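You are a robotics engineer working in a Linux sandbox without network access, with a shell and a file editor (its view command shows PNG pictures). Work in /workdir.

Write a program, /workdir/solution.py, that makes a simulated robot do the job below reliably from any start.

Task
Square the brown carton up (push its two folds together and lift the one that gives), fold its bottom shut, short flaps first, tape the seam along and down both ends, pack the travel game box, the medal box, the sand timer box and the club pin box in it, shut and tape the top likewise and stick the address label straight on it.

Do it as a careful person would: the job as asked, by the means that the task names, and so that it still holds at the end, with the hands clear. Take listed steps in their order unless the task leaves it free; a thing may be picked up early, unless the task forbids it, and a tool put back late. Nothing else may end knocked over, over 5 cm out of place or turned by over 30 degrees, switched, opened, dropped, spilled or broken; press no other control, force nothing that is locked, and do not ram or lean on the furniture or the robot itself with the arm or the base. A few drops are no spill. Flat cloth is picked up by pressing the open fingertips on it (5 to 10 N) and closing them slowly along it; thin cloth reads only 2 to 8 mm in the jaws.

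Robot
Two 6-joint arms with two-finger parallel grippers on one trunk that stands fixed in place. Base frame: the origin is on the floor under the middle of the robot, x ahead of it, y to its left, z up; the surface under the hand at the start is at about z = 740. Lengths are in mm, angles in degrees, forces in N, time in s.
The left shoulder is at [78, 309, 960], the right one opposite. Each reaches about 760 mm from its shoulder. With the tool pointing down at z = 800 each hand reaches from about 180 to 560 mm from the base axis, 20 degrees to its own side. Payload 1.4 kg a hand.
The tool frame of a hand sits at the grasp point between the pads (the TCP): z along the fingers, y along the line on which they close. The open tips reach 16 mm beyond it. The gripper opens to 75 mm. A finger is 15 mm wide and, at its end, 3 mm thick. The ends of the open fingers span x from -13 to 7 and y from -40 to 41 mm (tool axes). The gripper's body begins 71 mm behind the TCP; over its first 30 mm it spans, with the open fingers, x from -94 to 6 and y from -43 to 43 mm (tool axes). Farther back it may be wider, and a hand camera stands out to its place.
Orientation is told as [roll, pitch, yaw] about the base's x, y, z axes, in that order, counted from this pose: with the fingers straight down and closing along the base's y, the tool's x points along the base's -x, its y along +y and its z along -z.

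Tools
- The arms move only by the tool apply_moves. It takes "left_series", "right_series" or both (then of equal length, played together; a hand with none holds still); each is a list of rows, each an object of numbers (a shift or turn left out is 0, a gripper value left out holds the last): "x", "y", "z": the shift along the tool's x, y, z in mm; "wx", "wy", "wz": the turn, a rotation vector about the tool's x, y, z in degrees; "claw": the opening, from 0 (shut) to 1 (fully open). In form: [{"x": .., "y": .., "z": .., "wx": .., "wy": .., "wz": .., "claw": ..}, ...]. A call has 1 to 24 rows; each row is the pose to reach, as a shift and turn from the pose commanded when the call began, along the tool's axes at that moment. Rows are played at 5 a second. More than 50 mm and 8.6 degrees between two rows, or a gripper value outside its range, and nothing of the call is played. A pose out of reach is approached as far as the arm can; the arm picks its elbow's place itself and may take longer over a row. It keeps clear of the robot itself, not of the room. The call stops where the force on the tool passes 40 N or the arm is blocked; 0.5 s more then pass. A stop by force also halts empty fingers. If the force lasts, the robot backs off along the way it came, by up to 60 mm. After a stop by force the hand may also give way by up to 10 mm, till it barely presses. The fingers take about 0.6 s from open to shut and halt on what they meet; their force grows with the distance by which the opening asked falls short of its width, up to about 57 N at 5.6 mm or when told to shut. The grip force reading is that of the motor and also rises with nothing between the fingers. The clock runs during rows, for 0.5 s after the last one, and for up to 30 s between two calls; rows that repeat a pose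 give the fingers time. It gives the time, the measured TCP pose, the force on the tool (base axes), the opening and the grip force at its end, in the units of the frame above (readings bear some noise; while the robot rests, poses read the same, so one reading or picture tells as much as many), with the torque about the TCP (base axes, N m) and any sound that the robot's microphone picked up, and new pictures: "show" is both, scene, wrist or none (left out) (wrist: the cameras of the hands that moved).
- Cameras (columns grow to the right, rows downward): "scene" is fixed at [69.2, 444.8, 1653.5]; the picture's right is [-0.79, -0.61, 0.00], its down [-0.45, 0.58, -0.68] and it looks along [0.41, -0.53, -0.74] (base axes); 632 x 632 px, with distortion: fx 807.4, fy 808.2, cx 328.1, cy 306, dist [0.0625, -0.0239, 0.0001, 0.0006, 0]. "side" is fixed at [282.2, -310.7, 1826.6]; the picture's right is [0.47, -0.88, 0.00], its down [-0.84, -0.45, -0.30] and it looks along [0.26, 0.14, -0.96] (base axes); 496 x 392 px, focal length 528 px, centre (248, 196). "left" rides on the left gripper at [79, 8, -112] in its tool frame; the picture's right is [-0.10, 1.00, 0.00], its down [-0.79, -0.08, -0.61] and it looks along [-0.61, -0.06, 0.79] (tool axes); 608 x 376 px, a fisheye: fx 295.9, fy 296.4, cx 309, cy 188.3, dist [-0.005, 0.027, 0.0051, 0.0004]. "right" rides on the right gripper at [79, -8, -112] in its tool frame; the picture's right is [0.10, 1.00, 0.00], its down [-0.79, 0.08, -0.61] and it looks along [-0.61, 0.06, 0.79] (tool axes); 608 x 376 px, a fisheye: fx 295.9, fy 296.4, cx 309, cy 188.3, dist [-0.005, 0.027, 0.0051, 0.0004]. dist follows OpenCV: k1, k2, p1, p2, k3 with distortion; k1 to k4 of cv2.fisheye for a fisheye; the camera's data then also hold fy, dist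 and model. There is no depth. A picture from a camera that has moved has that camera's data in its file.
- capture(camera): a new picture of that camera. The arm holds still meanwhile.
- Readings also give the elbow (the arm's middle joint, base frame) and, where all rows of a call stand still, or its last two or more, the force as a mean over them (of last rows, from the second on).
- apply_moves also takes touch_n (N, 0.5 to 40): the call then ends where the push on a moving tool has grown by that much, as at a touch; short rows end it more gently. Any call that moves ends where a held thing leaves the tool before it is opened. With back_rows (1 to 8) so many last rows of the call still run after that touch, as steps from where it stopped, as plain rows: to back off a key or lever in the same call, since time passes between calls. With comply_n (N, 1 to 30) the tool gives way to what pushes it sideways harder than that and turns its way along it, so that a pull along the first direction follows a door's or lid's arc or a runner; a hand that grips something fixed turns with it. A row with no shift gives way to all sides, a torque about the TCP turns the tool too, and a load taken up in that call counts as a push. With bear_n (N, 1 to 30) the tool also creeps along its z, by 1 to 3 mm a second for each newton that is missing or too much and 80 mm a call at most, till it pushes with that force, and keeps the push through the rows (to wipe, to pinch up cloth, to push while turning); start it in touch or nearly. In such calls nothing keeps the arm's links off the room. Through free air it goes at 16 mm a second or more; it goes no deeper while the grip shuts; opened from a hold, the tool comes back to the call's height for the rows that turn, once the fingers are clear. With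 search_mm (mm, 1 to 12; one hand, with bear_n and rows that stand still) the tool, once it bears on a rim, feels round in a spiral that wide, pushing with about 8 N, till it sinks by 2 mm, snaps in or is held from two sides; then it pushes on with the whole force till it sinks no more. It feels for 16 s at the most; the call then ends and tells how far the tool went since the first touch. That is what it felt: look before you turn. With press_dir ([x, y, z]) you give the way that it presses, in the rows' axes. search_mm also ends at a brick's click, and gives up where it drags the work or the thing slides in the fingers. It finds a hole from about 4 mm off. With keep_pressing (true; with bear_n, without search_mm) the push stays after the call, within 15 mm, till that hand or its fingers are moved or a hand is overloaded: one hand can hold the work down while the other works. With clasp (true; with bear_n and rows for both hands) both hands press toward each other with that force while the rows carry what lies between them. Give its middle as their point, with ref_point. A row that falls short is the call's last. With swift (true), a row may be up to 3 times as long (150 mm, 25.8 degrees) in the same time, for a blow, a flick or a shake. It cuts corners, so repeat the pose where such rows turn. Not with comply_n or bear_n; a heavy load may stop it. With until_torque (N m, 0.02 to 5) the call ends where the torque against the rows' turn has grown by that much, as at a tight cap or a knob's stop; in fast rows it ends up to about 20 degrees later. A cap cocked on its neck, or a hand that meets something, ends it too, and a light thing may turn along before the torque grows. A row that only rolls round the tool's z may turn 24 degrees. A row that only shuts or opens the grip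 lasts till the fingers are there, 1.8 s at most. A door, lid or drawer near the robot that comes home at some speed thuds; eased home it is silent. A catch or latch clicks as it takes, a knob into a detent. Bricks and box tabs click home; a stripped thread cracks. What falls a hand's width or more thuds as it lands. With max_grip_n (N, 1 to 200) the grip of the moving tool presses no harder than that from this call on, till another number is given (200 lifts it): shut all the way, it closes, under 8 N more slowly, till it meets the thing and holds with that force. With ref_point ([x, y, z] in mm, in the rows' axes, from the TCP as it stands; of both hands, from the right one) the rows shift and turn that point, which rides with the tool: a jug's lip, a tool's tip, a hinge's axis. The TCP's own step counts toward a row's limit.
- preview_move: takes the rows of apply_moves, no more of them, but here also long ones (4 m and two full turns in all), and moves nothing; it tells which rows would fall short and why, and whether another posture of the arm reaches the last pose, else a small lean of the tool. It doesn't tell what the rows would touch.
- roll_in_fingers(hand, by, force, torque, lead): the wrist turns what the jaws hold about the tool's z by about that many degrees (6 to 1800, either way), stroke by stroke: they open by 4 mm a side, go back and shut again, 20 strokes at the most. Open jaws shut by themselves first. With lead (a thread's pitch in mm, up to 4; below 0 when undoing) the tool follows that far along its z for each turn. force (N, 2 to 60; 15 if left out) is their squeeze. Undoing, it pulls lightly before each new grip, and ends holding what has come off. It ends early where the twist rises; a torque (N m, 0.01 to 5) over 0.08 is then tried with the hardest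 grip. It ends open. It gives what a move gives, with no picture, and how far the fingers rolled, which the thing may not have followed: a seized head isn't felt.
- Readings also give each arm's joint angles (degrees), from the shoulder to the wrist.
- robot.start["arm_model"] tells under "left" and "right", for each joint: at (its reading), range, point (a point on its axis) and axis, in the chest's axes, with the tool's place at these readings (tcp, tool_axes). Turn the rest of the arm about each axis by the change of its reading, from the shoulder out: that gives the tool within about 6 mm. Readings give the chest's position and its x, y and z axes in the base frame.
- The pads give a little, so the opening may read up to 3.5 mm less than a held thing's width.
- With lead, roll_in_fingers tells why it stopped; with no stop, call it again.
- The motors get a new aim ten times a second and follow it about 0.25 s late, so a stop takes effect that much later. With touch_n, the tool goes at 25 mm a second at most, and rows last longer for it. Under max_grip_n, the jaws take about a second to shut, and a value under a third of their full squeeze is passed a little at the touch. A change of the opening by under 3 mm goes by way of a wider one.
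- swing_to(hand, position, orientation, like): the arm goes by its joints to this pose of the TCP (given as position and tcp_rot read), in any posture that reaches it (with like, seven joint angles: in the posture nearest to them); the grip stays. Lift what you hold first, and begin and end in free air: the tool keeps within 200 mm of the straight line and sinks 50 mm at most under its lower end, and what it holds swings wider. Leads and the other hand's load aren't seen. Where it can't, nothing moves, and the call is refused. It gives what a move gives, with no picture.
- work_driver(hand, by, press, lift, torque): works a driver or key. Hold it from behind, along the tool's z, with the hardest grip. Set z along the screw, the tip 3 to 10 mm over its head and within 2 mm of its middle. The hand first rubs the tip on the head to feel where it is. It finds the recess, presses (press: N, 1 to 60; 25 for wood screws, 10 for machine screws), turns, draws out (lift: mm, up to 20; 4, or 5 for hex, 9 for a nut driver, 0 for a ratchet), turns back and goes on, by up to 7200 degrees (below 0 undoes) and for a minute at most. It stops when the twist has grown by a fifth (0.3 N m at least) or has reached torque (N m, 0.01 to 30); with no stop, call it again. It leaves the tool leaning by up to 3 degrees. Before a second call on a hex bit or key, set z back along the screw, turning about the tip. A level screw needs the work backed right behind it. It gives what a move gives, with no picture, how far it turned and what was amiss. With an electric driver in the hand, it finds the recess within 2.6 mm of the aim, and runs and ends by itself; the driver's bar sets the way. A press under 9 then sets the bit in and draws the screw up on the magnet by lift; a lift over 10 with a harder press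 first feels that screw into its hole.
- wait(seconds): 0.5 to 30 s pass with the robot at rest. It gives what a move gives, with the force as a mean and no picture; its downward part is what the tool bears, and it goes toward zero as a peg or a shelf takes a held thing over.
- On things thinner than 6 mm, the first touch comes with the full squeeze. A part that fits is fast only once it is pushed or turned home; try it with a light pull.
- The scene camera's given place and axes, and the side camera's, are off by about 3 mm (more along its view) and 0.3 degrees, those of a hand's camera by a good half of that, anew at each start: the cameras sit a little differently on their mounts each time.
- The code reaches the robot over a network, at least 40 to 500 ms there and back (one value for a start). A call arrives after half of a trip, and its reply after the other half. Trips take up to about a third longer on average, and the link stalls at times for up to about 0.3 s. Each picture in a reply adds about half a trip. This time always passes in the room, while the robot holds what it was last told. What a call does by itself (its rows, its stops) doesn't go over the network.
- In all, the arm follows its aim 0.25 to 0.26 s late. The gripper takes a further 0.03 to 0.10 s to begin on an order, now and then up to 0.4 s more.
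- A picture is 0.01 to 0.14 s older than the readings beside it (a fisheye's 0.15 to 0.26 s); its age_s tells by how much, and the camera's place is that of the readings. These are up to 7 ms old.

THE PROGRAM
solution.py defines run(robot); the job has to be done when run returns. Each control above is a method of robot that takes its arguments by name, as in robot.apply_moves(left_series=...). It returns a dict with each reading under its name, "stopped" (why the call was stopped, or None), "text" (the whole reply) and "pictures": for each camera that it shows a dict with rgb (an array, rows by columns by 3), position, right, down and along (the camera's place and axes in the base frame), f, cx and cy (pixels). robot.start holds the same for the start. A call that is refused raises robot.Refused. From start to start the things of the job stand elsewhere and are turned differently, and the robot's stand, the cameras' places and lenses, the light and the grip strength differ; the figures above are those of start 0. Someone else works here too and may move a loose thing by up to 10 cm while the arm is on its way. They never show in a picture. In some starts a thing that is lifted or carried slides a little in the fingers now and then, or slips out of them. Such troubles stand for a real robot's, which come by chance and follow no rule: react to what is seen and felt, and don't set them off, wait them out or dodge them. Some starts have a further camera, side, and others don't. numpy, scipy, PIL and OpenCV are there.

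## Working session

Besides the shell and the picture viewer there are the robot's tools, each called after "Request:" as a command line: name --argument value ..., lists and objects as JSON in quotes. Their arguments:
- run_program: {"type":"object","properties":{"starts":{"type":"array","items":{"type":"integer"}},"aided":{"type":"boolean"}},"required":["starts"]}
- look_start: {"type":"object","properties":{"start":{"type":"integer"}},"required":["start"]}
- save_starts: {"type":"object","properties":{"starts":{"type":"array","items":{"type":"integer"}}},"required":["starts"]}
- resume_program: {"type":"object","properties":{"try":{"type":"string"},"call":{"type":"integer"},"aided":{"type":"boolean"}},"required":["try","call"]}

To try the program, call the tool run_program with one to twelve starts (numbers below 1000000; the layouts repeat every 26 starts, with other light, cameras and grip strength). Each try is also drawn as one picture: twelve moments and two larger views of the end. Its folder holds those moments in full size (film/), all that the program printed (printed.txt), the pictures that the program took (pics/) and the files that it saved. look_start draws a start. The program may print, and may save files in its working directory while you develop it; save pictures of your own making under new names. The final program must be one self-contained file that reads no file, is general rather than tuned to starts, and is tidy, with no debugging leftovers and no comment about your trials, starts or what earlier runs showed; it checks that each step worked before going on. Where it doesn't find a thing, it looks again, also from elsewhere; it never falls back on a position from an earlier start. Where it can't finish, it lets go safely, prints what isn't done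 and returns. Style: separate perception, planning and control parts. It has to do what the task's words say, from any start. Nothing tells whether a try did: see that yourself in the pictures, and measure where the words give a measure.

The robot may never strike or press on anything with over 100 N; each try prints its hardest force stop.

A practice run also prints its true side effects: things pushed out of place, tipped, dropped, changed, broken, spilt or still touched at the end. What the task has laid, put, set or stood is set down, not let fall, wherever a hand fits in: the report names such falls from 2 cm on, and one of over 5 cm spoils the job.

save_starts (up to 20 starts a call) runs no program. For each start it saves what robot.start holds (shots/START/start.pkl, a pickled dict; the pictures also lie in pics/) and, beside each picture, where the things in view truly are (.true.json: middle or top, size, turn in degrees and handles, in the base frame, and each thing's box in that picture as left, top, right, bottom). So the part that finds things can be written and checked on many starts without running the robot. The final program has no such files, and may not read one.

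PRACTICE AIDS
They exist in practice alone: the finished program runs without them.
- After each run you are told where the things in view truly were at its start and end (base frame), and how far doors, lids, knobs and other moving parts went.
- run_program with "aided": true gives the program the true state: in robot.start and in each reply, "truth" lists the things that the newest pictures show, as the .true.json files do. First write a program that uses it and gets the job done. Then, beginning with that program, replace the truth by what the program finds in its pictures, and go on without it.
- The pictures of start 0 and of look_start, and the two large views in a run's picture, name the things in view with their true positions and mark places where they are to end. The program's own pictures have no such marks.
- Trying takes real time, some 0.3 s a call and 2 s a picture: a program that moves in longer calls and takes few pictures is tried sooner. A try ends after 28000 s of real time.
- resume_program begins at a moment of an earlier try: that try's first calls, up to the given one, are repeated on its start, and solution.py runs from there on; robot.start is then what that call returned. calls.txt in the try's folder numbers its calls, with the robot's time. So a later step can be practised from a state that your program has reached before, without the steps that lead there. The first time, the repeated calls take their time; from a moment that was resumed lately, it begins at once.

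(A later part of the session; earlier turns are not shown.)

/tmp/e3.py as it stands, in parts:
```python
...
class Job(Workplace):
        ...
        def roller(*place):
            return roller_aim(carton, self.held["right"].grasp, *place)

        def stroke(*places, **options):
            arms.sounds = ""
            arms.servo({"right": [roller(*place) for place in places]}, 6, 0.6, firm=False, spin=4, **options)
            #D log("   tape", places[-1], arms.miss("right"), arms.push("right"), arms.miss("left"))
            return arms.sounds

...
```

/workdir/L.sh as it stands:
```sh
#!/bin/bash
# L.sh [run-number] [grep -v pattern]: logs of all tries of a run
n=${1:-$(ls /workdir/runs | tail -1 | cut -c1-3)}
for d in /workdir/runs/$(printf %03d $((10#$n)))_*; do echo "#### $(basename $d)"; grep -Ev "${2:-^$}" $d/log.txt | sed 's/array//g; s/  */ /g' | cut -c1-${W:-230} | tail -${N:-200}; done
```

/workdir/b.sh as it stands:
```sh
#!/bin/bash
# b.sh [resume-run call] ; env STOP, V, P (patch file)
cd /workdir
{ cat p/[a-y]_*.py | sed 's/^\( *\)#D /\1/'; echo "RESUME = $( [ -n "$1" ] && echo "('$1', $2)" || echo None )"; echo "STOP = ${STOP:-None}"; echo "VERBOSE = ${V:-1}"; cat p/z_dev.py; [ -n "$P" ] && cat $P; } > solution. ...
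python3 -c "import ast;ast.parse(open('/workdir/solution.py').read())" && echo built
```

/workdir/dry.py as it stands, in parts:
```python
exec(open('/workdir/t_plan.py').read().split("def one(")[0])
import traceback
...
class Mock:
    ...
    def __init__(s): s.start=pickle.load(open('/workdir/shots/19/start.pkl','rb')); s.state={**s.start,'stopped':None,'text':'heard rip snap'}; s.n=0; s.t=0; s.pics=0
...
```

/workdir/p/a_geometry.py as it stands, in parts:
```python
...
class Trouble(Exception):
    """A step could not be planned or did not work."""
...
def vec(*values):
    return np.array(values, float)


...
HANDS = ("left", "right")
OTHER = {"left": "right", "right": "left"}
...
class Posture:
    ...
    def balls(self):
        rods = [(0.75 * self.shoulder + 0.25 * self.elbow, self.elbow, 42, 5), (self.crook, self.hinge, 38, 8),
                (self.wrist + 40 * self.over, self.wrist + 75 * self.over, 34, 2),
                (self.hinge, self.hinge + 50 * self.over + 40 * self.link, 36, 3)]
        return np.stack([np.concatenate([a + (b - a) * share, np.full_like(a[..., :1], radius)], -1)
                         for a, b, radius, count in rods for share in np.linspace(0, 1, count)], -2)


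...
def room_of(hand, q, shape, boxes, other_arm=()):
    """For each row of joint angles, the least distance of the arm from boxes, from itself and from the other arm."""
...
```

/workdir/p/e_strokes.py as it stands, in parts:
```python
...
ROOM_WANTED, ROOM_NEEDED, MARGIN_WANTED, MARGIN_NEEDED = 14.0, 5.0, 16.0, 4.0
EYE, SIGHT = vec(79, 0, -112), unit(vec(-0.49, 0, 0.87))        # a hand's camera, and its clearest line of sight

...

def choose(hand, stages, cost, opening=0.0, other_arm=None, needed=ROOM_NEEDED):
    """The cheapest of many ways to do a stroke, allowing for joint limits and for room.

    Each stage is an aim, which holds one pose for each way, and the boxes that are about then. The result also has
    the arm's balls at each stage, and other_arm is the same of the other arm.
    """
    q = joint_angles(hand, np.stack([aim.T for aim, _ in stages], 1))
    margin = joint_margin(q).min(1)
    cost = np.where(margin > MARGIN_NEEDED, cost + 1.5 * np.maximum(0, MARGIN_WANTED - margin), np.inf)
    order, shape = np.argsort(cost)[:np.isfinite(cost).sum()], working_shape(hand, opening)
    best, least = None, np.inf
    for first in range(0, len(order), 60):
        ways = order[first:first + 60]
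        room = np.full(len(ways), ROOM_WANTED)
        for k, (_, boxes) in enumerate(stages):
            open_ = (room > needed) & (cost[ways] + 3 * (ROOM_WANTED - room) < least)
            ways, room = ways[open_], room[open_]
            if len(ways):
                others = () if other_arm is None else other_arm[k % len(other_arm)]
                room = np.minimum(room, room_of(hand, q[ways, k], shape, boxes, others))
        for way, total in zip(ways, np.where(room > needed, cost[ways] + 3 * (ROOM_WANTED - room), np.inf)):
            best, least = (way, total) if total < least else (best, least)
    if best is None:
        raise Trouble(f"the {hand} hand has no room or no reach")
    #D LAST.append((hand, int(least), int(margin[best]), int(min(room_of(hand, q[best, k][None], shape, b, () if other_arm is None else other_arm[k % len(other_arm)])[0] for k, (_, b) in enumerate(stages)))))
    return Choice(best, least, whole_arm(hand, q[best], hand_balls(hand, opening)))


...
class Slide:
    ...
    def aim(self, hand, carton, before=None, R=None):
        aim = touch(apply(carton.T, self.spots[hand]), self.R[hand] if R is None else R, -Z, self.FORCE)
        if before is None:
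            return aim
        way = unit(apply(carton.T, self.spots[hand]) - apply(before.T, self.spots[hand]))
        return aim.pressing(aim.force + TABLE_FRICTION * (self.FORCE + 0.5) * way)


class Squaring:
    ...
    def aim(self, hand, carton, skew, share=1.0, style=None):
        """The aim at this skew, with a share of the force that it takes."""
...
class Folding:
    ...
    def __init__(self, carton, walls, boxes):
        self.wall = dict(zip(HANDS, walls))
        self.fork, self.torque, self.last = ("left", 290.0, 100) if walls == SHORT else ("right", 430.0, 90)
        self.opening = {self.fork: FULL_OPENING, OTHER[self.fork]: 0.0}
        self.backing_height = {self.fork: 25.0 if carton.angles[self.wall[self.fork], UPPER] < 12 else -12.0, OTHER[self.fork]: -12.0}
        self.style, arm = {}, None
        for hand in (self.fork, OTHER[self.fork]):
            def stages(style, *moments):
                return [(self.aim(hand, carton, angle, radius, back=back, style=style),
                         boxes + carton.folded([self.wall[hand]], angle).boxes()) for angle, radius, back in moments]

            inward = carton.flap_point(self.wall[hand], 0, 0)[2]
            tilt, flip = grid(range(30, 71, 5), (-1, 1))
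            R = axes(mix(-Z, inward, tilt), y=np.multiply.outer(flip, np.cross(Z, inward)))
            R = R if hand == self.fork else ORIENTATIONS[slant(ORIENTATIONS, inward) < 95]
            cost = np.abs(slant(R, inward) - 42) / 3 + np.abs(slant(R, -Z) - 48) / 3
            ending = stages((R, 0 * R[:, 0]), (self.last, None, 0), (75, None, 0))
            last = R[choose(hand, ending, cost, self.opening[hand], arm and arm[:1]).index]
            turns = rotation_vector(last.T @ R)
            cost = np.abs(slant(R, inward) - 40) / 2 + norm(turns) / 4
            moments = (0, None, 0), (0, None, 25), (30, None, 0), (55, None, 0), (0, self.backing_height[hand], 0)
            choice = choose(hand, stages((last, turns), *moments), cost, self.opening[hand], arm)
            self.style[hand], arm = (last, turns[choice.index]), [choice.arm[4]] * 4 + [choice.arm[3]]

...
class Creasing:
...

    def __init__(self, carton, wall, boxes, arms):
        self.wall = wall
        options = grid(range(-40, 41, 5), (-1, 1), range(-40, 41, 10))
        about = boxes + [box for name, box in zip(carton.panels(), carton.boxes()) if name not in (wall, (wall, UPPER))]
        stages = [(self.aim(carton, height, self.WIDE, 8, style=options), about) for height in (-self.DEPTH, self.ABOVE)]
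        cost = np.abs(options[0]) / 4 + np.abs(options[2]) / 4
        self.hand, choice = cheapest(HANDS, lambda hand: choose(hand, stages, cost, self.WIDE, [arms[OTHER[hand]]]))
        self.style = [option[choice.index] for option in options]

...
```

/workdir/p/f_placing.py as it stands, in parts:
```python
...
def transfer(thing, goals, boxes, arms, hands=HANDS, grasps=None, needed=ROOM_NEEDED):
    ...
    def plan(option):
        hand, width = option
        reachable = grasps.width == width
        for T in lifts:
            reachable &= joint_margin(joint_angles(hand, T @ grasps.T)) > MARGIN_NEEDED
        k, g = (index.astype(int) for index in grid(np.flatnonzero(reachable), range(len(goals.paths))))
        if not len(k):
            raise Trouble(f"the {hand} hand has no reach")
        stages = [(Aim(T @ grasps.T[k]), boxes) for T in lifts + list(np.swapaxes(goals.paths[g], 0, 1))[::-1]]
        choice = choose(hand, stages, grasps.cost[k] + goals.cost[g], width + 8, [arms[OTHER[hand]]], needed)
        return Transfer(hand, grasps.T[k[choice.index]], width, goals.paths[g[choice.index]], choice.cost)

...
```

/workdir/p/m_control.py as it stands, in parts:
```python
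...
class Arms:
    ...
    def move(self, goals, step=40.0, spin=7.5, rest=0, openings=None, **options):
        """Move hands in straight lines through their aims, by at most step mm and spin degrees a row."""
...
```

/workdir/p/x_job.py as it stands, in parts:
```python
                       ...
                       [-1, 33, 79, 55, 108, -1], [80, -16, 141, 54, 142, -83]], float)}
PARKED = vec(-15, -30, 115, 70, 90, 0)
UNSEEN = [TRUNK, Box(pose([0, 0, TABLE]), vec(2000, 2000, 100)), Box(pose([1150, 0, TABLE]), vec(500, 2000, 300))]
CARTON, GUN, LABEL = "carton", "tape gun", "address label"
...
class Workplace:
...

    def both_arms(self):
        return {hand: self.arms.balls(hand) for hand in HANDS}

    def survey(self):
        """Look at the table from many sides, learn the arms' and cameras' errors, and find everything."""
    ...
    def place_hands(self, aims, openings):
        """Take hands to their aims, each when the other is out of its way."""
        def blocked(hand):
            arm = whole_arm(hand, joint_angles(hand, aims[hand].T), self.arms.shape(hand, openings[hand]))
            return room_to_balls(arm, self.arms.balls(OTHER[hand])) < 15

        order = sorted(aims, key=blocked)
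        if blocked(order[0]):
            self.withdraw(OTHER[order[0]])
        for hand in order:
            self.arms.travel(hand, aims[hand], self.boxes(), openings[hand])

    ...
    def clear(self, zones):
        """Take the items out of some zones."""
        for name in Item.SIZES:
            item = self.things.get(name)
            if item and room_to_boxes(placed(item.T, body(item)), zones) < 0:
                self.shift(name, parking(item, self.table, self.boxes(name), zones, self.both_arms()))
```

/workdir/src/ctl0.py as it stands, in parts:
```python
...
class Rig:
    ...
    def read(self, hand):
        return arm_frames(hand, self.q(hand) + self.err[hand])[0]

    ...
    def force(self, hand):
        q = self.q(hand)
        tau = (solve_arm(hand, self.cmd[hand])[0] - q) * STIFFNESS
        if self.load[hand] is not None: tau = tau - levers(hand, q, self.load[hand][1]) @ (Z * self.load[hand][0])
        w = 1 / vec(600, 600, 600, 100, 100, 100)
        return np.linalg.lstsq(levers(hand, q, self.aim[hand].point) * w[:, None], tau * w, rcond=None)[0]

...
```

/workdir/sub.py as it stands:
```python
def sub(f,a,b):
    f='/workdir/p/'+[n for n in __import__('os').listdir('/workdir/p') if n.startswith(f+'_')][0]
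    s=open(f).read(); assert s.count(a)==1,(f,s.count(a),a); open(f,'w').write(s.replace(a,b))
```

```bash
cd /workdir; cat > /tmp/e4.py <<'EOF'
import sys,re; sys.path.insert(0,'/workdir')
from sub import sub
sub('x','PARKED = vec(-15, -30, 115, 70, 90, 0)\n','')
sub('e','''EYE, SIGHT =''','''PARKED = vec(-15, -30, 115, 70, 90, 0)                          # joint angles that keep an arm out of the other's way
EYE, SIGHT =''')
sub('e','def __init__(self, carton, wall, boxes, arms):','def __init__(self, carton, wall, boxes):')
sub('e','self.WIDE, [arms[OTHER[hand]]]))','self.WIDE))')
sub('e','''                others = () if other_arm is None else other_arm[k % len(other_arm)]
                room = np.minimum(room, room_of(hand, q[ways, k], shape, boxes, others))''','''                room = np.minimum(room, room_of(hand, q[ways, k], shape, boxes, other_arm[k % len(other_arm)] if len(other_arm) else ()))''')
sub('e','other_arm=None, needed','other_arm=(), needed')
sub('e','() if other_arm is None else other_arm[k % len(other_arm)])[0]','other_arm[k % len(other_arm)] if len(other_arm) else ())[0]')
s=open('/workdir/p/e_strokes.py').read().replace(', None\n',', ()\n').replace('arm and arm[:1]','arm[:1]'); open('/workdir/p/e_strokes.py','w').write(s)
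s=open('/workdir/p/f_placing.py').read().replace(', arms,',',').replace(', arms)',')').replace('[arms[OTHER[hand]]], needed','needed=needed'); open('/workdir/p/f_placing.py','w').write(s)
for f in 'x_job','y_steps':
    s=open(f'/workdir/p/{f}.py').read().replace(', self.both_arms()',''); open(f'/workdir/p/{f}.py','w').write(s)
sub('x','''    def both_arms(self):
        return {hand: self.arms.balls(hand) for hand in HANDS}

''','')
sub('x','''self.arms.balls(OTHER[hand])) < 15
''','''self.arms.balls(OTHER[hand])) < (15 if len(aims) > 1 else 50)
''')
sub('x','if blocked(order[0]):','if blocked(order[0]) and not self.arms.aim[OTHER[order[0]]].force.any():')
EOF
python3 /tmp/e4.py; OMP_NUM_THREADS=1 timeout 280 python3 dry.py '[19,1,2]'
```

```text
19 (410,-170, -57) trL S(385,-260, -90)(405,-260, -80) taR taR FAIL [tape the bottom] UnboundLocalError("cannot access local variable 'last' where it is not associated with a value") tape>lay_tape:260 | 210 calls 64 pics 498s cpu 4
 1 (410,-170, -57) taR taR FAIL [tape the bottom] UnboundLocalError("cannot access local variable 'last' where it is not associated with a value") tape>lay_tape:260 | 189 calls 54 pics 462s cpu 4
 2 (410,-170, -57) trL meL taR taR FAIL [tape the bottom] UnboundLocalError("cannot access local variable 'last' where it is not associated with a value") tape>lay_tape:260 | 213 calls 62 pics 506s cpu 4
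```

```bash
cd /workdir; python3 - <<'EOF'
from sub import sub
sub('y','''        heard = "".join(stroke((126, up, 52, (-5.5, -1))) for up in (-30, -45, -62))
        for lean in range(45, 9, -5):
            if "snap" not in heard:
                heard += stroke((126 + max(0, 37 - lean) * 0.35, -62, lean, (-5.5, 0)))
                last = lean
        if "snap" not in heard:
            raise Trouble("the tape does not cut")
        arms.move({"right": [roller(140, -62, last), roller(170, -55, last), roller(170, 50, last)]}, step=12)
''','''        heard, lean = "".join(stroke((126, up, 52, (-5.5, -1))) for up in (-30, -45, -62)), 50
        while "snap" not in heard:
            lean -= 5
            if lean < 10:
                raise Trouble("the tape does not cut")
            heard += stroke((126 + max(0, 37 - lean) * 0.35, -62, lean, (-5.5, 0)))
        arms.move({"right": [roller(140, -62, lean), roller(170, -55, lean), roller(170, 50, lean)]}, step=12)
''')
EOF
(OMP_NUM_THREADS=1 timeout 500 python3 dry.py 'range(0,13)' > o0.txt 2>&1 &  OMP_NUM_THREADS=1 timeout 500 python3 dry.py 'range(13,26)' > o1.txt 2>&1; wait); cat o0.txt o1.txt | cut -c1-330
```

```text
 0 (440,-170, -57) clL S(533,-298, -92)(513,-278, -90) taR taR FAIL [tape the bottom] Trouble("a pose is out of the left arm's reach") tape>lay_tape>move>play>play>commands:73 | 212 calls 64 pics 516s cpu 6
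 1 (410,-170, -57) taR taR trL trR meL meR saL saR clR taR taR | 510 calls 165 pics 1142s cpu 15
 2 (410,-170, -57) trL meL taR taR trL trR meL meR saL saR clL clR taR taR | 548 calls 177 pics 1223s cpu 18
 3 (410,-170, -57) trL meL clL S(454,-189, -91)(454,-189, -60) taR taR trL trR meL meR saL saR clL clR taR taR | 564 calls 187 pics 1252s cpu 19
 4 (410,-170, -57) meL saL clL S(495,-218,  -9)(395,-218, -70) taR taR trL trR meL meR saR clL clR taR taR | 559 calls 183 pics 1231s cpu 18
 5 (410,-170, -57) meL taR taR trL trR meL meR saL saR clL clR taR taR FAIL [stick the label on] Trouble('the right arm finds no free way') label>watch>travel>route:60 | 510 calls 163 pics 1119s cpu 41
 6 (410,-170, -57) trL meL taR taR trL trR meL meR saL saR clL clR taR taR | 550 calls 177 pics 1225s cpu 17
 7 (410,-170, -57) trL FAIL [square the carton up] Trouble('the right hand has no reach') square>lay_out>clear>parking>transfer>cheapest>cheapest>plan:49 | 13 calls 4 pics 21s cpu 1
 8 (410,-170, -57) FAIL [square the carton up] Trouble('the right hand has no reach') square>lay_out>clear>parking>transfer>cheapest>cheapest>plan:49 | 2 calls 0 pics 4s cpu 1
 9 (440,-170, -57) meL clL S(535,-260, -90)(555,-260, -80) taR taR FAIL [tape the bottom] Trouble("a pose is out of the left arm's reach") tape>lay_tape>move>play>play>commands:73 | 226 calls 68 pics 549s cpu 6
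10 (410,-170, -57) trL clL FAIL [tape the bottom] Trouble('the right hand has no reach') tape>ready_gun>turning_gun>transfer>cheapest>cheapest>plan:49 | 164 calls 50 pics 398s cpu 3
11 (410,-170, -57) trL S(485,-210, -90)(505,-210, -80) taR taR trL trR meR meR saL saR clL clR taR taR | 545 calls 179 pics 1215s cpu 16
12 (410,-170, -57) trL clR taR trL trR meL meR saR saR clR taR | 516 calls 165 pics 1159s cpu 17
13 (410,-170, -57) trL meL clR taR FAIL [turn it over] Trouble('the left hand has no room or no reach') <lambda>>turn>carry>__init__>choose:65 | 239 calls 72 pics 565s cpu 6
14 (410,-170, -57) meL clL S(435,-210, -90)(455,-210, -80) taR taR trL trR meL meR saL saR clL clR taR taR | 555 calls 183 pics 1229s cpu 17
15 (410,-170, -57) trL saL taR taR trR FAIL [pack the medal box] Trouble('the right hand has no room or no reach') <lambda>>pack>packing>transfer>cheapest>cheapest>plan>choose:65 | 270 calls 90 pics 630s cpu 8
16 (410,-170, -57) trL saL taR taR trL trR meL meR saL saR clR taR taR | 537 calls 173 pics 1201s cpu 23
17 (410,-170, -57) trL meL clL S(496,-333, -77)(476,-313, -80) taR trL trR meL meR saL saR clL clR taR | 547 calls 179 pics 1217s cpu 18
18 (410,-170, -57) trL meR saL S(531,-318, -73)(451,-318, -73) taR taR trL trR meR saL saR clL clR taR taR | 563 calls 183 pics 1253s cpu 18
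19 (410,-170, -57) trL S(385,-260, -90)(405,-260, -80) taR taR trL trR FAIL [pack the medal box] Trouble('the right hand has no reach') <lambda>>pack>packing>transfer>cheapest>cheapest>plan:49 | 280 calls 96 pics 649s cpu 10
20 (410,-170, -57) trL meL taR taR trL trR meL meR saL saR clL clR taR taR | 553 calls 177 pics 1229s cpu 23
21 (410,-170, -57) meL clL S(422,-310, -83)(402,-330, -80) taR taR FAIL [turn it over] Trouble('the left hand has no room or no reach') <lambda>>turn>carry>__init__>choose:65 | 243 calls 78 pics 570s cpu 6
22 (410,-170, -57) trL clL S(421,-269, -49)(421,-249, -60) taR taR trR trR meR saL saR clL clR taR taR | 541 calls 179 pics 1201s cpu 18
23 (410,-170, -57) FAIL [square the carton up] Trouble('there is no room to square the carton') square>lay_out>squaring_place:236 | 2 calls 0 pics 4s cpu 1
24 (410,-170, -57) trL FAIL [square the carton up] Trouble('the right hand has no reach') square>lay_out>clear>parking>transfer>cheapest>cheapest>plan:49 | 14 calls 4 pics 25s cpu 1
25 (410,-170, -57) trL saL S(515,-229, -70)(455,-149, -80) taR taR trL trR meL meR saL saR clL clR taR taR FAIL [stick the label on] Trouble('the right arm finds no free way') label>watch>travel>route:60 | 533 calls 173 pics 1157s cpu 43
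```

```bash
cd /workdir; ./b.sh
```

```text
built
```

Request:
run_program --starts '[27,32,38,46]' --aided true

```text
start 27: the program ran to its end; ended at 275 s after 127 calls; force stops 0; side effects: none; picture: runs/047_start27/film.png
truly, at the start (base frame, mm): brown carton middle [360.0, -188.0, 742.0], turned -89.0 degrees; travel game box middle [500.0, 101.0, 757.0], turned -171.0 degrees; brown carton inside top [316.0, -189.0, 818.0], turned -89.0 degrees; medal box middle [473.0, 218.0, 753.0], turned -105.0 degrees; sand timer box middle [291.0, 223.0, 757.0], turned 99.0 degrees; club pin box middle [322.0, 82.0, 752.0], turned -174.0 degrees; address label middle [611.0, 100.0, 815.0], turned -88.0 degrees; brown carton left wall middle [360.0, -153.0, 748.0], turned to 2.0 degrees (shut 90.0, open 0.0); brown carton left bottom flap middle [275.0, -155.0, 748.0], turned to 0.0 degrees (shut 90.0, open 0.0); brown carton left top flap middle [445.0, -151.0, 748.0], turned to 0.0 degrees (shut 90.0, open 0.0); brown carton front bottom flap middle [272.0, -190.0, 742.0], turned to 0.0 degrees (shut 90.0, open 0.0); brown carton front top flap middle [449.0, -186.0, 742.0], turned to 0.0 degrees (shut 90.0, open 0.0); brown carton back wall middle [364.0, -338.0, 751.0], turned to 178.0 degrees (shut 90.0, open 0.0); brown carton back bottom flap middle [275.0, -340.0, 751.0], turned to 0.0 degrees (shut 90.0, open 0.0); brown carton back top flap middle [453.0, -335.0, 751.0], turned to 0.0 degrees (shut 90.0, open 0.0); label feeder middle [646.0, 101.0, 777.0], turned -88.0 degrees
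truly, at the end (base frame, mm): brown carton middle [327.0, -204.0, 866.0], turned -59.0 degrees; travel game box middle [500.0, 101.0, 757.0], turned -171.0 degrees; brown carton inside top [393.0, -165.0, 911.0], turned -59.0 degrees; medal box middle [473.0, 218.0, 753.0], turned -105.0 degrees; sand timer box middle [291.0, 223.0, 757.0], turned 99.0 degrees; club pin box middle [322.0, 82.0, 752.0], turned -174.0 degrees; address label middle [611.0, 100.0, 815.0], turned -88.0 degrees; brown carton front bottom flap middle [326.0, -205.0, 955.0], turned to -1.4 degrees (shut 90.0, open 0.0); brown carton left bottom flap middle [353.0, -102.0, 932.0], turned to 61.3 degrees (shut 90.0, open 0.0); brown carton back bottom flap middle [462.0, -132.0, 955.0], turned to -0.0 degrees (shut 90.0, open 0.0); brown carton left wall middle [337.0, -72.0, 866.0], turned to 87.0 degrees (shut 90.0, open 0.0); brown carton right bottom flap middle [436.0, -235.0, 933.0], turned to 59.6 degrees (shut 90.0, open 0.0); brown carton back wall middle [462.0, -132.0, 866.0], turned to 93.0 degrees (shut 90.0, open 0.0); brown carton right wall middle [452.0, -264.0, 866.0], turned to 87.0 degrees (shut 90.0, open 0.0); brown carton left top flap middle [337.0, -72.0, 782.0], turned to -0.0 degrees (shut 90.0, open 0.0); brown carton back top flap middle [462.0, -132.0, 778.0], turned to 0.5 degrees (shut 90.0, open 0.0)
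truly, parts that move: brown carton left wall turns from 90 (shut) to 0 (open) degrees: 2 at the start, 2 to 131.8 on the way, 87 at the end; brown carton left bottom flap turns from 90 (shut) to 0 (open) degrees: 0 at the start, 0 to 103.5 on the way, 61.3 at the end; brown carton left top flap turns from 90 (shut) to 0 (open) degrees: 0 at the start, 0 to 0 on the way, -0 at the end; brown carton front bottom flap turns from 90 (shut) to 0 (open) degrees: 0 at the start, -1.8 to 0 on the way, -1.4 at the end; brown carton front top flap turns from 90 (shut) to 0 (open) degrees: 0 at the start, 0 to 0.9 on the way, 0.8 at the end; brown carton back wall turns from 90 (shut) to 0 (open) degrees: 178 at the start, 48.2 to 178 on the way, 93 at the end; brown carton back bottom flap turns from 90 (shut) to 0 (open) degrees: 0 at the start, 0 to 0 on the way, -0 at the end; brown carton back top flap turns from 90 (shut) to 0 (open) degrees: 0 at the start, 0 to 0.5 on the way, 0.5 at the end
FAILED fold the short flaps of the bottom

start 32: the program ran to its end; ended at 246 s after 100 calls; force stops 1, the hardest at 40 N; side effects: prize label is still touched; travel game box was let fall 2 cm into its place; picture: runs/047_start32/film.png
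truly, at the start (base frame, mm): brown carton middle [459.0, -178.0, 742.0], turned -101.0 degrees; travel game box middle [531.0, 16.0, 757.0], turned -95.0 degrees; brown carton inside top [416.0, -170.0, 818.0], turned -101.0 degrees; medal box middle [450.0, 52.0, 753.0], turned -78.0 degrees; sand timer box middle [372.0, 162.0, 757.0], turned 75.0 degrees; club pin box middle [537.0, 144.0, 752.0], turned 99.0 degrees; address label middle [625.0, 115.0, 815.0], turned -74.0 degrees; brown carton left bottom flap middle [383.0, -128.0, 748.0], turned to 0.0 degrees (shut 90.0, open 0.0); brown carton front bottom flap middle [372.0, -162.0, 742.0], turned to 0.0 degrees (shut 90.0, open 0.0); brown carton back bottom flap middle [344.0, -309.0, 751.0], turned to 0.0 degrees (shut 90.0, open 0.0); brown carton left wall middle [466.0, -144.0, 748.0], turned to 2.0 degrees (shut 90.0, open 0.0); brown carton right bottom flap middle [341.0, -344.0, 744.0], turned to -0.0 degrees (shut 90.0, open 0.0); brown carton back wall middle [431.0, -326.0, 751.0], turned to 178.0 degrees (shut 90.0, open 0.0); brown carton left top flap middle [549.0, -160.0, 748.0], turned to 0.0 degrees (shut 90.0, open 0.0); brown carton right wall middle [425.0, -360.0, 744.0], turned to 2.0 degrees (shut 90.0, open 0.0); brown carton front top flap middle [547.0, -195.0, 742.0], turned to 0.0 degrees (shut 90.0, open 0.0)
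truly, at the end (base frame, mm): brown carton middle [468.0, -144.0, 742.0], turned -102.0 degrees; travel game box middle [439.0, 243.0, 757.0], turned -59.0 degrees; brown carton inside top [424.0, -135.0, 818.0], turned -102.0 degrees; medal box middle [340.0, 323.0, 753.0], turned -90.0 degrees; sand timer box middle [372.0, 162.0, 757.0], turned 75.0 degrees; club pin box middle [537.0, 144.0, 752.0], turned 99.0 degrees; address label middle [629.0, 115.0, 818.0], turned -73.0 degrees; brown carton left wall middle [490.0, -45.0, 818.0], turned to 81.9 degrees (shut 90.0, open 0.0); brown carton right wall middle [442.0, -264.0, 818.0], turned to 81.9 degrees (shut 90.0, open 0.0); brown carton left top flap middle [572.0, -64.0, 818.0], turned to 1.2 degrees (shut 90.0, open 0.0); brown carton right bottom flap middle [359.0, -246.0, 818.0], turned to 0.0 degrees (shut 90.0, open 0.0); brown carton right top flap middle [524.0, -282.0, 818.0], turned to 0.0 degrees (shut 90.0, open 0.0); brown carton left bottom flap middle [407.0, -27.0, 818.0], turned to -0.0 degrees (shut 90.0, open 0.0); brown carton back wall middle [463.0, -165.0, 894.0], turned to 98.1 degrees (shut 90.0, open 0.0); brown carton back bottom flap middle [377.0, -146.0, 894.0], turned to 0.0 degrees (shut 90.0, open 0.0); brown carton back top flap middle [550.0, -184.0, 894.0], turned to 0.0 degrees (shut 90.0, open 0.0)
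truly, parts that move: brown carton left bottom flap turns from 90 (shut) to 0 (open) degrees: 0 at the start, 0 to 0 on the way, -0 at the end; brown carton front bottom flap turns from 90 (shut) to 0 (open) degrees: 0 at the start, 0 to 0 on the way, 0 at the end; brown carton back bottom flap turns from 90 (shut) to 0 (open) degrees: 0 at the start, 0 to 0 on the way, 0 at the end; brown carton left wall turns from 90 (shut) to 0 (open) degrees: 2 at the start, 2 to 129.3 on the way, 81.9 at the end; brown carton right bottom flap turns from 90 (shut) to 0 (open) degrees: -0 at the start, -0 to -0 on the way, 0 at the end; brown carton back wall turns from 90 (shut) to 0 (open) degrees: 178 at the start, 50.7 to 178 on the way, 98.1 at the end; brown carton left top flap turns from 90 (shut) to 0 (open) degrees: 0 at the start, 0 to 1.4 on the way, 1.2 at the end; brown carton right wall turns from 90 (shut) to 0 (open) degrees: 2 at the start, 2 to 129.3 on the way, 81.9 at the end
FAILED stand it bottom up

start 38: the program ran to its end; ended at 427 s after 246 calls; force stops 0; side effects: prize carton left bottom is still touched; prize carton back bottom is still touched; picture: runs/047_start38/film.png
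truly, at the start (base frame, mm): brown carton middle [421.0, -206.0, 742.0], turned -75.0 degrees; travel game box middle [465.0, 37.0, 757.0], turned -105.0 degrees; brown carton inside top [378.0, -217.0, 818.0], turned -75.0 degrees; medal box middle [557.0, 198.0, 753.0], turned -170.0 degrees; sand timer box middle [412.0, 163.0, 757.0], turned -64.0 degrees; club pin box middle [350.0, -14.0, 752.0], turned -39.0 degrees; address label middle [667.0, 47.0, 815.0], turned -67.0 degrees; brown carton left bottom flap middle [330.0, -193.0, 748.0], turned to 0.0 degrees (shut 90.0, open 0.0); brown carton left wall middle [412.0, -172.0, 748.0], turned to 2.0 degrees (shut 90.0, open 0.0); brown carton front bottom flap middle [335.0, -228.0, 742.0], turned to 0.0 degrees (shut 90.0, open 0.0); brown carton left top flap middle [495.0, -150.0, 748.0], turned to 0.0 degrees (shut 90.0, open 0.0); brown carton front top flap middle [507.0, -183.0, 742.0], turned to 0.0 degrees (shut 90.0, open 0.0); brown carton back bottom flap middle [373.0, -373.0, 751.0], turned to 0.0 degrees (shut 90.0, open 0.0); brown carton back wall middle [459.0, -351.0, 751.0], turned to 178.0 degrees (shut 90.0, open 0.0); brown carton back top flap middle [545.0, -328.0, 751.0], turned to 0.0 degrees (shut 90.0, open 0.0); label feeder middle [699.0, 61.0, 777.0], turned -67.0 degrees
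truly, at the end (base frame, mm): brown carton middle [480.0, -232.0, 866.0], turned 14.0 degrees; travel game box middle [425.0, 278.0, 757.0], turned -29.0 degrees; brown carton inside top [461.0, -158.0, 911.0], turned 14.0 degrees; medal box middle [557.0, 198.0, 753.0], turned -170.0 degrees; sand timer box middle [412.0, 163.0, 757.0], turned -64.0 degrees; club pin box middle [352.0, 127.0, 752.0], turned -60.0 degrees; address label middle [667.0, 47.0, 815.0], turned -67.0 degrees; brown carton left bottom flap middle [391.0, -184.0, 951.0], turned to -1.2 degrees (shut 90.0, open 0.0); brown carton front bottom flap middle [480.0, -233.0, 955.0], turned to -0.2 degrees (shut 90.0, open 0.0); brown carton left wall middle [392.0, -185.0, 866.0], turned to 59.5 degrees (shut 90.0, open 0.0); brown carton right bottom flap middle [609.0, -133.0, 951.0], turned to 1.1 degrees (shut 90.0, open 0.0); brown carton right wall middle [609.0, -133.0, 866.0], turned to 59.5 degrees (shut 90.0, open 0.0); brown carton front top flap middle [480.0, -232.0, 778.0], turned to 1.0 degrees (shut 90.0, open 0.0); brown carton back bottom flap middle [521.0, -84.0, 955.0], turned to -1.0 degrees (shut 90.0, open 0.0); brown carton back wall middle [522.0, -85.0, 866.0], turned to 120.5 degrees (shut 90.0, open 0.0); brown carton left top flap middle [392.0, -185.0, 782.0], turned to 0.1 degrees (shut 90.0, open 0.0)
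truly, parts that move: brown carton left bottom flap turns from 90 (shut) to 0 (open) degrees: 0 at the start, -1.4 to 5.7 on the way, -1.2 at the end; brown carton left wall turns from 90 (shut) to 0 (open) degrees: 2 at the start, 2 to 135 on the way, 59.5 at the end; brown carton front bottom flap turns from 90 (shut) to 0 (open) degrees: 0 at the start, -0.6 to 0.8 on the way, -0.2 at the end; brown carton left top flap turns from 90 (shut) to 0 (open) degrees: 0 at the start, 0 to 0.1 on the way, 0.1 at the end; brown carton front top flap turns from 90 (shut) to 0 (open) degrees: 0 at the start, 0 to 8 on the way, 1 at the end; brown carton back bottom flap turns from 90 (shut) to 0 (open) degrees: 0 at the start, -1.1 to 0 on the way, -1 at the end; brown carton back wall turns from 90 (shut) to 0 (open) degrees: 178 at the start, 45 to 178 on the way, 120.5 at the end; brown carton back top flap turns from 90 (shut) to 0 (open) degrees: 0 at the start, -0.3 to 0.1 on the way, -0.3 at the end
FAILED fold the short flaps of the bottom

start 46: the program ran to its end; ended at 250 s after 96 calls; force stops 0; side effects: prize label is still touched; picture: runs/047_start46/film.png
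truly, at the start (base frame, mm): brown carton middle [488.0, -168.0, 742.0], turned -98.0 degrees; travel game box middle [509.0, 54.0, 757.0], turned -117.0 degrees; brown carton inside top [444.0, -161.0, 818.0], turned -98.0 degrees; medal box middle [363.0, 6.0, 753.0], turned -92.0 degrees; sand timer box middle [468.0, 196.0, 757.0], turned 33.0 degrees; club pin box middle [365.0, 96.0, 752.0], turned 31.0 degrees; address label middle [630.0, 114.0, 815.0], turned -93.0 degrees; brown carton left bottom flap middle [409.0, -121.0, 748.0], turned to 0.0 degrees (shut 90.0, open 0.0); brown carton front bottom flap middle [400.0, -155.0, 742.0], turned to 0.0 degrees (shut 90.0, open 0.0); brown carton back bottom flap middle [379.0, -303.0, 751.0], turned to 0.0 degrees (shut 90.0, open 0.0); brown carton left wall middle [493.0, -133.0, 748.0], turned to 2.0 degrees (shut 90.0, open 0.0); brown carton right bottom flap middle [378.0, -339.0, 744.0], turned to -0.0 degrees (shut 90.0, open 0.0); brown carton back wall middle [467.0, -316.0, 751.0], turned to 178.0 degrees (shut 90.0, open 0.0); brown carton left top flap middle [577.0, -145.0, 748.0], turned to 0.0 degrees (shut 90.0, open 0.0); brown carton front top flap middle [576.0, -180.0, 742.0], turned to 0.0 degrees (shut 90.0, open 0.0); brown carton back top flap middle [555.0, -329.0, 751.0], turned to 0.0 degrees (shut 90.0, open 0.0)
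truly, at the end (base frame, mm): brown carton middle [505.0, -69.0, 742.0], turned -100.0 degrees; travel game box middle [338.0, 199.0, 757.0], turned -120.0 degrees; brown carton inside top [461.0, -61.0, 818.0], turned -100.0 degrees; medal box middle [507.0, 129.0, 753.0], turned -90.0 degrees; sand timer box middle [468.0, 196.0, 757.0], turned 33.0 degrees; club pin box middle [365.0, 96.0, 752.0], turned 31.0 degrees; address label middle [630.0, 114.0, 815.0], turned -93.0 degrees; brown carton left wall middle [513.0, -25.0, 780.0], turned to 27.5 degrees (shut 90.0, open 0.0); brown carton left top flap middle [596.0, -41.0, 780.0], turned to 0.0 degrees (shut 90.0, open 0.0); brown carton left bottom flap middle [429.0, -10.0, 780.0], turned to 0.0 degrees (shut 90.0, open 0.0); brown carton right wall middle [473.0, -244.0, 777.0], turned to 27.5 degrees (shut 90.0, open 0.0); brown carton front top flap middle [592.0, -85.0, 742.0], turned to 0.6 degrees (shut 90.0, open 0.0); brown carton front bottom flap middle [417.0, -53.0, 742.0], turned to 0.1 degrees (shut 90.0, open 0.0); brown carton right top flap middle [557.0, -259.0, 777.0], turned to -0.0 degrees (shut 90.0, open 0.0); brown carton right bottom flap middle [390.0, -229.0, 777.0], turned to -0.0 degrees (shut 90.0, open 0.0); brown carton back wall middle [481.0, -200.0, 815.0], turned to 152.5 degrees (shut 90.0, open 0.0)
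truly, parts that move: brown carton left bottom flap turns from 90 (shut) to 0 (open) degrees: 0 at the start, 0 to 0 on the way, 0 at the end; brown carton front bottom flap turns from 90 (shut) to 0 (open) degrees: 0 at the start, 0 to 0.1 on the way, 0.1 at the end; brown carton back bottom flap turns from 90 (shut) to 0 (open) degrees: 0 at the start, 0 to 0 on the way, 0 at the end; brown carton left wall turns from 90 (shut) to 0 (open) degrees: 2 at the start, 2 to 84.7 on the way, 27.5 at the end; brown carton right bottom flap turns from 90 (shut) to 0 (open) degrees: -0 at the start, -0 to -0 on the way, -0 at the end; brown carton back wall turns from 90 (shut) to 0 (open) degrees: 178 at the start, 95.3 to 178 on the way, 152.5 at the end; brown carton left top flap turns from 90 (shut) to 0 (open) degrees: 0 at the start, 0 to 0 on the way, 0 at the end; brown carton front top flap turns from 90 (shut) to 0 (open) degrees: 0 at the start, 0 to 0.6 on the way, 0.6 at the end
FAILED stand it bottom up
```

```bash
cd /workdir; W=215 ./L.sh 47 'box \(|gun \(|label \(|carton \(|edge|done, cpu|~~|\^\^|File|   fold|width|pick miss' | sed 's/np.float64//g; s/\[ /[/g; s/ \]/]/g' | awk '/####/{n++} n==1||n==4'
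```

```text
#### 047_start27
[0] == 0 find the things t=0
[25] == 1 square the carton up t=45
[25] place [410. -170. 865.5] -57 flat [367. -261.6 746.1] -89
[30] locate r16 [364.1 -264.7 746.1] -88.1 support 0.92/253 tint 1.00 []
[30] truth [362. -263. 746.5] -89.0 fbf0 ftf0 kbf0 ktf0 kw178 lbf0 ltf0 lw2 rbf0 rw2
[30] learnt [363. -265.2 746.1] -88.2 0.93 []
[35] rise [(-2.6), (-3.3)]
[38] square (2,) (([0.7, 2.9, -2.5]), ([0.5, -11.2, -2.3])) (([1.7, -12.2, -2.3]), ([-0.8, 9.8, -0.2]))
[39] square (5, 8) (([0.7, 3.3, -2.9]), ([0.7, -15.3, -2.5])) (([1.1, -12.6, -1.9]), ([-0.9, 13.7, -1.4]))
[40] square (12, 20) (([0.4, 1.6, -1.6]), ([0.7, -11.7, -2.7])) (([2. , -7.3, -0.1]), ([-0.5, 10.6, 0.5]))
[41] square (30, 40, 50) (([0.3, 0.5, -1.]), ([-0. , -4.5, -1.5])) (([-2.8, 19.8, -3.]), ([0.2, 9.7, -1.8]))
[42] square (60, 70, 80, 90) (([-1.7, -2.9, 0.5]), ([0.1, -5.2, -3.9])) (([6.3, 2.7, 0.5]), ([0.2, 3.4, -8.1]))
[43] square (100,) (([-1.9, -4. , 1.1]), ([-0.1, -1.6, -4.1])) (([4.4, 7.4, -2.8]), ([0.4, 2. , -4.9]))
[45] over [-0.6 8.5 -7.4] [0.1 2.1 -3.8]
[46] [359. -126.5 802.] -92.0 fbf0 kbf0 ktf0 kw49 lbf0 ltf0 lw131 rbf0 rw131
[55] locate r16 [363.8 -172.2 818.5] -91.0 support 0.94/385 tint 1.00 [88]
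[55] locate r16 [363.8 -173.5 818.5] -90.7 support 0.95/389 tint 1.00 [86]
[55] truth [359. -172.5 818.5] -91.0 fbf0 kbf0 ktf0 kw92 lbf0 ltf0 lw88 rbf0 rtf0 rw88
[55] learnt [363.9 -174.3 818.5] -90.8 0.93 [86]
[55] == 2 stand it bottom up t=157
[62] locate r16 [366.3 -177.2 818.5] -91.6 support 0.88/356 tint 1.00 []
[62] truth [359. -172.5 818.5] -91.0 kbf0 ktf0 kw92 lbf0 ltf0 lw88 rbf0 rtf0 rw88
[62] learnt [366.2 -178.5 818.5] -91.6 0.87 []
[64] clasp (([2.9, 3.5, -3.9]), ([-0. , -5.1, 0.2])) (([-0.9, -1.3, -3.1]), ([0.3, 5.9, -0.2]))
[65] roll 1 (([2.6, 3.6, -1.7]), ([-0.2, -4.7, 0.8])) (([-1.7, -2. , -2.1]), ([-0.5, 5. , 0.5]))
[66] [366.2 -178.5 836.3] [359.5 -174.5 835.] -90.0 kbf0 ktf0 kw92 lbf0 ltf0 lw88 rbf0 rtf0 rw88
[67] roll 3 (([2.1, 3.7, -1.3]), ([-0.6, -3.1, 2.])) (([-0.2, -1.1, -0.2]), ([-0.7, 5.7, 0.3]))
[68] roll 5 (([-0.2, 2.6, -0.2]), ([0.8, -4.4, 1.4])) (([0. , -2. , -0.7]), ([-1.1, 5.3, 0.2]))
[69] [380.8 -175.6 888.6] [372.5 -173. 886.] -80.0 kbf0 ktf0 kw92 lbf0 ltf0 lw88 rbf0 rtf0 rw88
[70] roll 7 (([-2.2, 1.9, 0.]), ([1. , -4. , 1.2])) (([1.2, -1.4, -1.7]), ([-1.2, 5.9, -0.3]))
[71] roll 9 (([-4.4, 0.7, -0.7]), ([1. , -3.5, 1.9])) (([0.9, -2.2, -0.9]), ([-1.4, 5.5, -0.4]))
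[72] [395.4 -172.8 905.9] [387. -170. 895.] -71.0 fbf0 kbf0 kw87 lbf0 ltf0 lw93 rbf0 rtf0 rw93
[73] roll 11 (([-2.7, 1.2, 1.4]), ([1.6, -2.9, 2.6])) (([1.5, -2.2, 0.6]), ([-1.7, 5.4, -0.5]))
[74] roll 13 (([-3.2, -0.3, 2.2]), ([2.6, -4.7, 1.3])) (([2. , -2.8, 0.6]), ([-2.6, 4.6, 0.3]))
[75] [410. -170. 883.5] [395. -171. 876.] -61.0 fbf0 kbf0 kw87 lbf0 ltf0 lw93 rbf0 rtf0 rw93
[76] down (([-3.2, 1.8, -5.7]), ([2.5, -4.7, 0.5])) (([0.1, -4. , -5.2]), ([-2.5, 4.3, -0.4]))
[82] locate r16 [403. -173.2 865.5] -60.2 support 0.88/471 tint 1.00 [94]
[82] locate r16 [371.9 -185.7 816.9] -83.5 support 0.29/434 tint 0.95 [78]
[82] locate r16 [429. -153.6 818.5] -62.1 support 0.22/392 tint 0.99 [87]
[82] truth [396. -171.5 866.] -61.0 fbf0 ftf1 kbf0 kw86 lbf0 ltf0 lw94 rbf0 rw94
[82] learnt [403.7 -173. 865.5] -60.3 0.87 [94]
[82] == 3 fold the short flaps of the bottom t=196
[88] locate r16 [402.3 -171.8 865.5] -60.0 support 0.93/298 tint 1.00 [4, 0]
[88] truth [396. -171.5 866.] -61.0 fbf0 kbf0 kw86 lbf0 ltf0 lw94 rbf0 rtf0 rw94
[88] learnt [402.4 -172.1 865.5] -59.9 0.90 [6, 0]
[104] [392. -166.5 867.] -59.0 fbf-2 kbf0 kw88 lbf1 ltf0 lw92 rbf101 rtf0 rw92
[120] [394. -167.5 866.] -59.0 fbf-1 kbf0 kw93 lbf104 ltf0 lw87 rbf60 rtf0 rw87
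[127] locate r16 [397.2 -162.5 865.5] -59.2 support 0.68/535 tint 0.95 [32, 60]
[127] locate r135 [397.3 -162.5 865.5] -59.2 support 0.68/535 tint 0.95 [32, 60]
[127] truth [394.5 -168. 866.] -59.0 fbf-1 kbf0 ktf0 kw93 lbf61 ltf0 lw87 rbf60 rw87
[127] learnt [398.2 -163.3 865.5] -59.3 0.65 [32, 60]
[127] FAILED Traceback (most recent call last):
 try: job.attempt(step) if hasattr(job, "attempt") else step()
 self.fold(SHORT)
 raise Trouble("a flap does not stay folded")
<run_path>.Trouble: a flap does not stay folded

#### 047_start46
[0] == 0 find the things t=0
[25] == 1 square the carton up t=54
[25] place [410. -170. 865.5] -57 flat [478.8 -241.8 746.1] -98
[28] locate r16 [507.1 54.4 757.] 62.9 support 0.85/137 tint 0.97 []
[28] truth ['[509.0, 54.0, 757.0] -117.0']
[28] learnt [506.2 54.5 757.] 63.1 0.98 []
[36] held: turn 0 shift -4.0,0.0 support 1.00/83
[36] truth ['[337.0, 202.0, 805.0] -120.0'] seen (([332.5, 204.1, 802.]), ([2.7, -0.9, 0.6, 1.]), ([0.3, -0.2, 0.2]))
[40] put miss [3.3 -0.6 2.3]
[45] locate r16 [331.2 200.9 757.] 60.0 support 0.94/114 tint 0.92 []
[45] truth ['[338.0, 199.0, 757.0] -120.0']
[45] learnt [331.5 200.5 757.] 60.1 0.91 []
[48] locate r16 [362.2 4.1 753.] 87.7 support 0.96/99 tint 0.96 []
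[48] truth ['[363.0, 6.0, 753.0] -92.0']
[48] learnt [362. 3.8 753.] 87.7 0.94 []
[54] held: turn 8 shift -4.0,8.0 support 0.81/53
[54] truth ['[513.0, 127.0, 803.0] -90.0'] seen (([511.4, 124.4, 790.9]), ([6.3, -0.8, -6.8, 1.]), ([-0.4, -8.1, -0.1]))
[56] put miss [5.5 -1.5 5.5]
[61] locate r16 [504.6 130.5 753.] 89.8 support 0.98/100 tint 0.96 []
[61] truth ['[507.0, 129.0, 753.0] -90.0']
[61] learnt [504.6 131.1 753.] 89.7 0.99 []
[62] travel left miss [6.2 -2.2 8.8] 1.1
[66] locate r16 [477.5 -241. 746.1] -98.0 support 0.90/232 tint 1.00 []
[66] truth [477.5 -242. 746.5] -98.0 fbf0 ftf0 kbf0 ktf0 kw178 lbf0 ltf0 lw2 rbf0 rw2
[66] learnt [477.5 -240.8 746.1] -97.9 0.90 []
[70] rise [(-4.1), (-3.0)]
[73] square (2,) (([4.2, 8.3, -1.8]), ([-1.2, -10.5, -2.5])) (([0.1, -11.7, -1.9]), ([1.5, 9.6, 0.]))
[74] square (5, 8) (([4.3, 9.8, -2.2]), ([-1.8, -14.1, -2.2])) (([1.6, -12.3, 0.7]), ([2.2, 13.5, -0.9]))
[75] square (12, 20) (([4.1, 7.8, -1.5]), ([-1.6, -10. , -2.5])) (([-0.1, -5.8, 3.7]), ([1.5, 10.3, -0.7]))
[76] square (30, 40, 50) (([3.4, 3.7, -0.1]), ([-0.5, -4.6, -2.5])) (([1.1, 22.2, 0.2]), ([1.2, 9.2, -1.4]))
[77] square (60, 70, 80, 90) (([-0. , -5.3, 0.7]), ([-0.2, -5.9, -3.9])) (([20.4, 70.5, -34.1]), ([3.4, 16.6, -9.4]))
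[78] square (100,) (([-2.3, -9.1, 1.2]), ([0.1, -2.6, -4.4])) (([14.9, 19.7, 0.5]), ([1.5, 2.1, -10.4]))
[80] over [-4.4 -0.5 6.4] [-0.2 0.5 -1.1]
[81] [494. -132. 784.] -100.0 fbf0 kbf0 ktf0 kw147 lbf0 ltf0 lw33 rbf0 rw33
[90] locate r16 [485.4 -188.8 817.8] -99.7 support 0.48/376 tint 0.94 [83]
[90] locate r16 [485.4 -188.8 817.8] -99.7 support 0.48/376 tint 0.94 [83]
[90] locate r135 [484.2 -189.4 818.5] -97.6 support 0.45/372 tint 0.96 [86]
[90] locate r135 [564.4 -244.8 813.] -99.1 support 0.33/407 tint 0.91 [113]
[90] truth [493.5 -132.5 783.5] -100.0 fbf0 kbf0 ktf0 kw148 lbf0 ltf0 lw32 rbf0 rw32
[90] learnt [485.4 -188.8 817.8] -99.7 0.46 [83]
[90] == 2 stand it bottom up t=230
[92] travel left miss [-2.9 3.2 -20.] 4.9
[96] locate r16 [477.5 -189.8 817.8] -93.3 support 0.35/289 tint 0.74 []
[96] locate r135 [529.5 -179.3 817.8] -87.8 support 0.27/344 tint 0.77 []
[96] truth [493. -134.5 778.5] -100.0 fbf0 ftf1 kw152 lbf0 ltf0 lw28 rbf0 rtf0 rw28
 ("stand it bottom up", lambda: self.turn(1)), *shut("bottom"), ("turn it over", lambda: self.turn(3)),
 self.carry(90)
 self.approach(CARTON, {hand: plan.aim(hand, self.carton, back=30) for hand in HANDS}, {"left": plan.OPENING, "right": 0})
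 if self.observe(name, loose, ("scene", *(cameras or aims))) > 25:
 raise Trouble(f"the {name} is not where it was")
<run_path>.Trouble: the carton is not where it was
```

```bash
cd /workdir/runs; for d in 047_*; do echo $d; ls -l --time-style=full-iso $d | awk '{print $7,$9}' | cut -c1-8,19- | tr '\n' ' '; echo; done; head -c 600 047_start38/calls.txt; tail -3 047_start38/calls.txt; ls -l --time-style=full-iso 047_start38/pics/*.png | awk '{print $7,$9}' | cut -c1-8,19- | sed 's/047_start38.pics.//' | awk 'NR%6==0' | tr '\n' ' '; nproc; uptime
```

```text
047_start27
  00:00:00 calls.txt 02:14:32 film 00:00:00 film.png 02:14:10 log.txt 02:14:06 pics 02:14:10 printed.txt 02:05:13 solution.py 02:11:28 steps.pkl 02:14:06 views.pkl 
047_start32
  00:00:00 calls.txt 02:13:20 film 00:00:00 film.png 02:12:36 log.txt 02:12:32 pics 02:12:36 printed.txt 02:05:14 solution.py 02:12:04 steps.pkl 02:12:32 views.pkl 
047_start38
  00:00:00 calls.txt 02:19:59 film 00:00:00 film.png 02:19:12 log.txt 02:18:23 pics 02:19:12 printed.txt 02:05:14 solution.py 02:16:01 steps.pkl 02:18:23 views.pkl 
047_start46
  00:00:00 calls.txt 02:13:16 film 00:00:00 film.png 02:12:34 log.txt 02:12:33 pics 02:12:34 printed.txt 02:05:13 solution.py 02:12:03 steps.pkl 02:12:33 views.pkl 
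1 2.2 s apply_moves
2 3.9 s apply_moves
3 4.1 s capture
4 4.4 s capture
5 4.6 s capture
6 4.9 s capture
7 10.5 s apply_moves
8 10.7 s capture
9 14.7 s apply_moves
10 14.8 s capture
11 19.6 s apply_moves
12 19.8 s capture
13 23.6 s apply_moves
14 23.8 s capture
15 27.0 s apply_moves
16 29.3 s apply_moves
17 29.5 s capture
18 32.4 s apply_moves
19 32.6 s capture
20 35.6 s apply_moves
21 35.8 s capture
22 41.2 s apply_moves
23 41.3 s capture
24 46.9 s apply_moves
25 48.2 s apply_moves
26 61.8 s apply_moves
27 62.0 s capture
28 62.2 s capture
29 63.5 s apply_moves
30 64.4 s apply_moves
31 65.3 s a244 424.3 s apply_moves
245 425.2 s apply_moves
246 426.7 s apply_moves
00:00:00 004_side.png 00:00:00 016_left.png 00:00:00 035_left.png 00:00:00 064_left.png 00:00:00 102_scene.png 00:00:00 121_right.png 00:00:00 142_left.png 00:00:00 158_scene.png 00:00:00 174_scene.png 00:00:00 192_scene.png 00:00:00 204_right.png 00:00:00 224_left.png 2
 02:20:23 up  7:30,  0 users,  load average: 0.00, 0.09, 0.18
```

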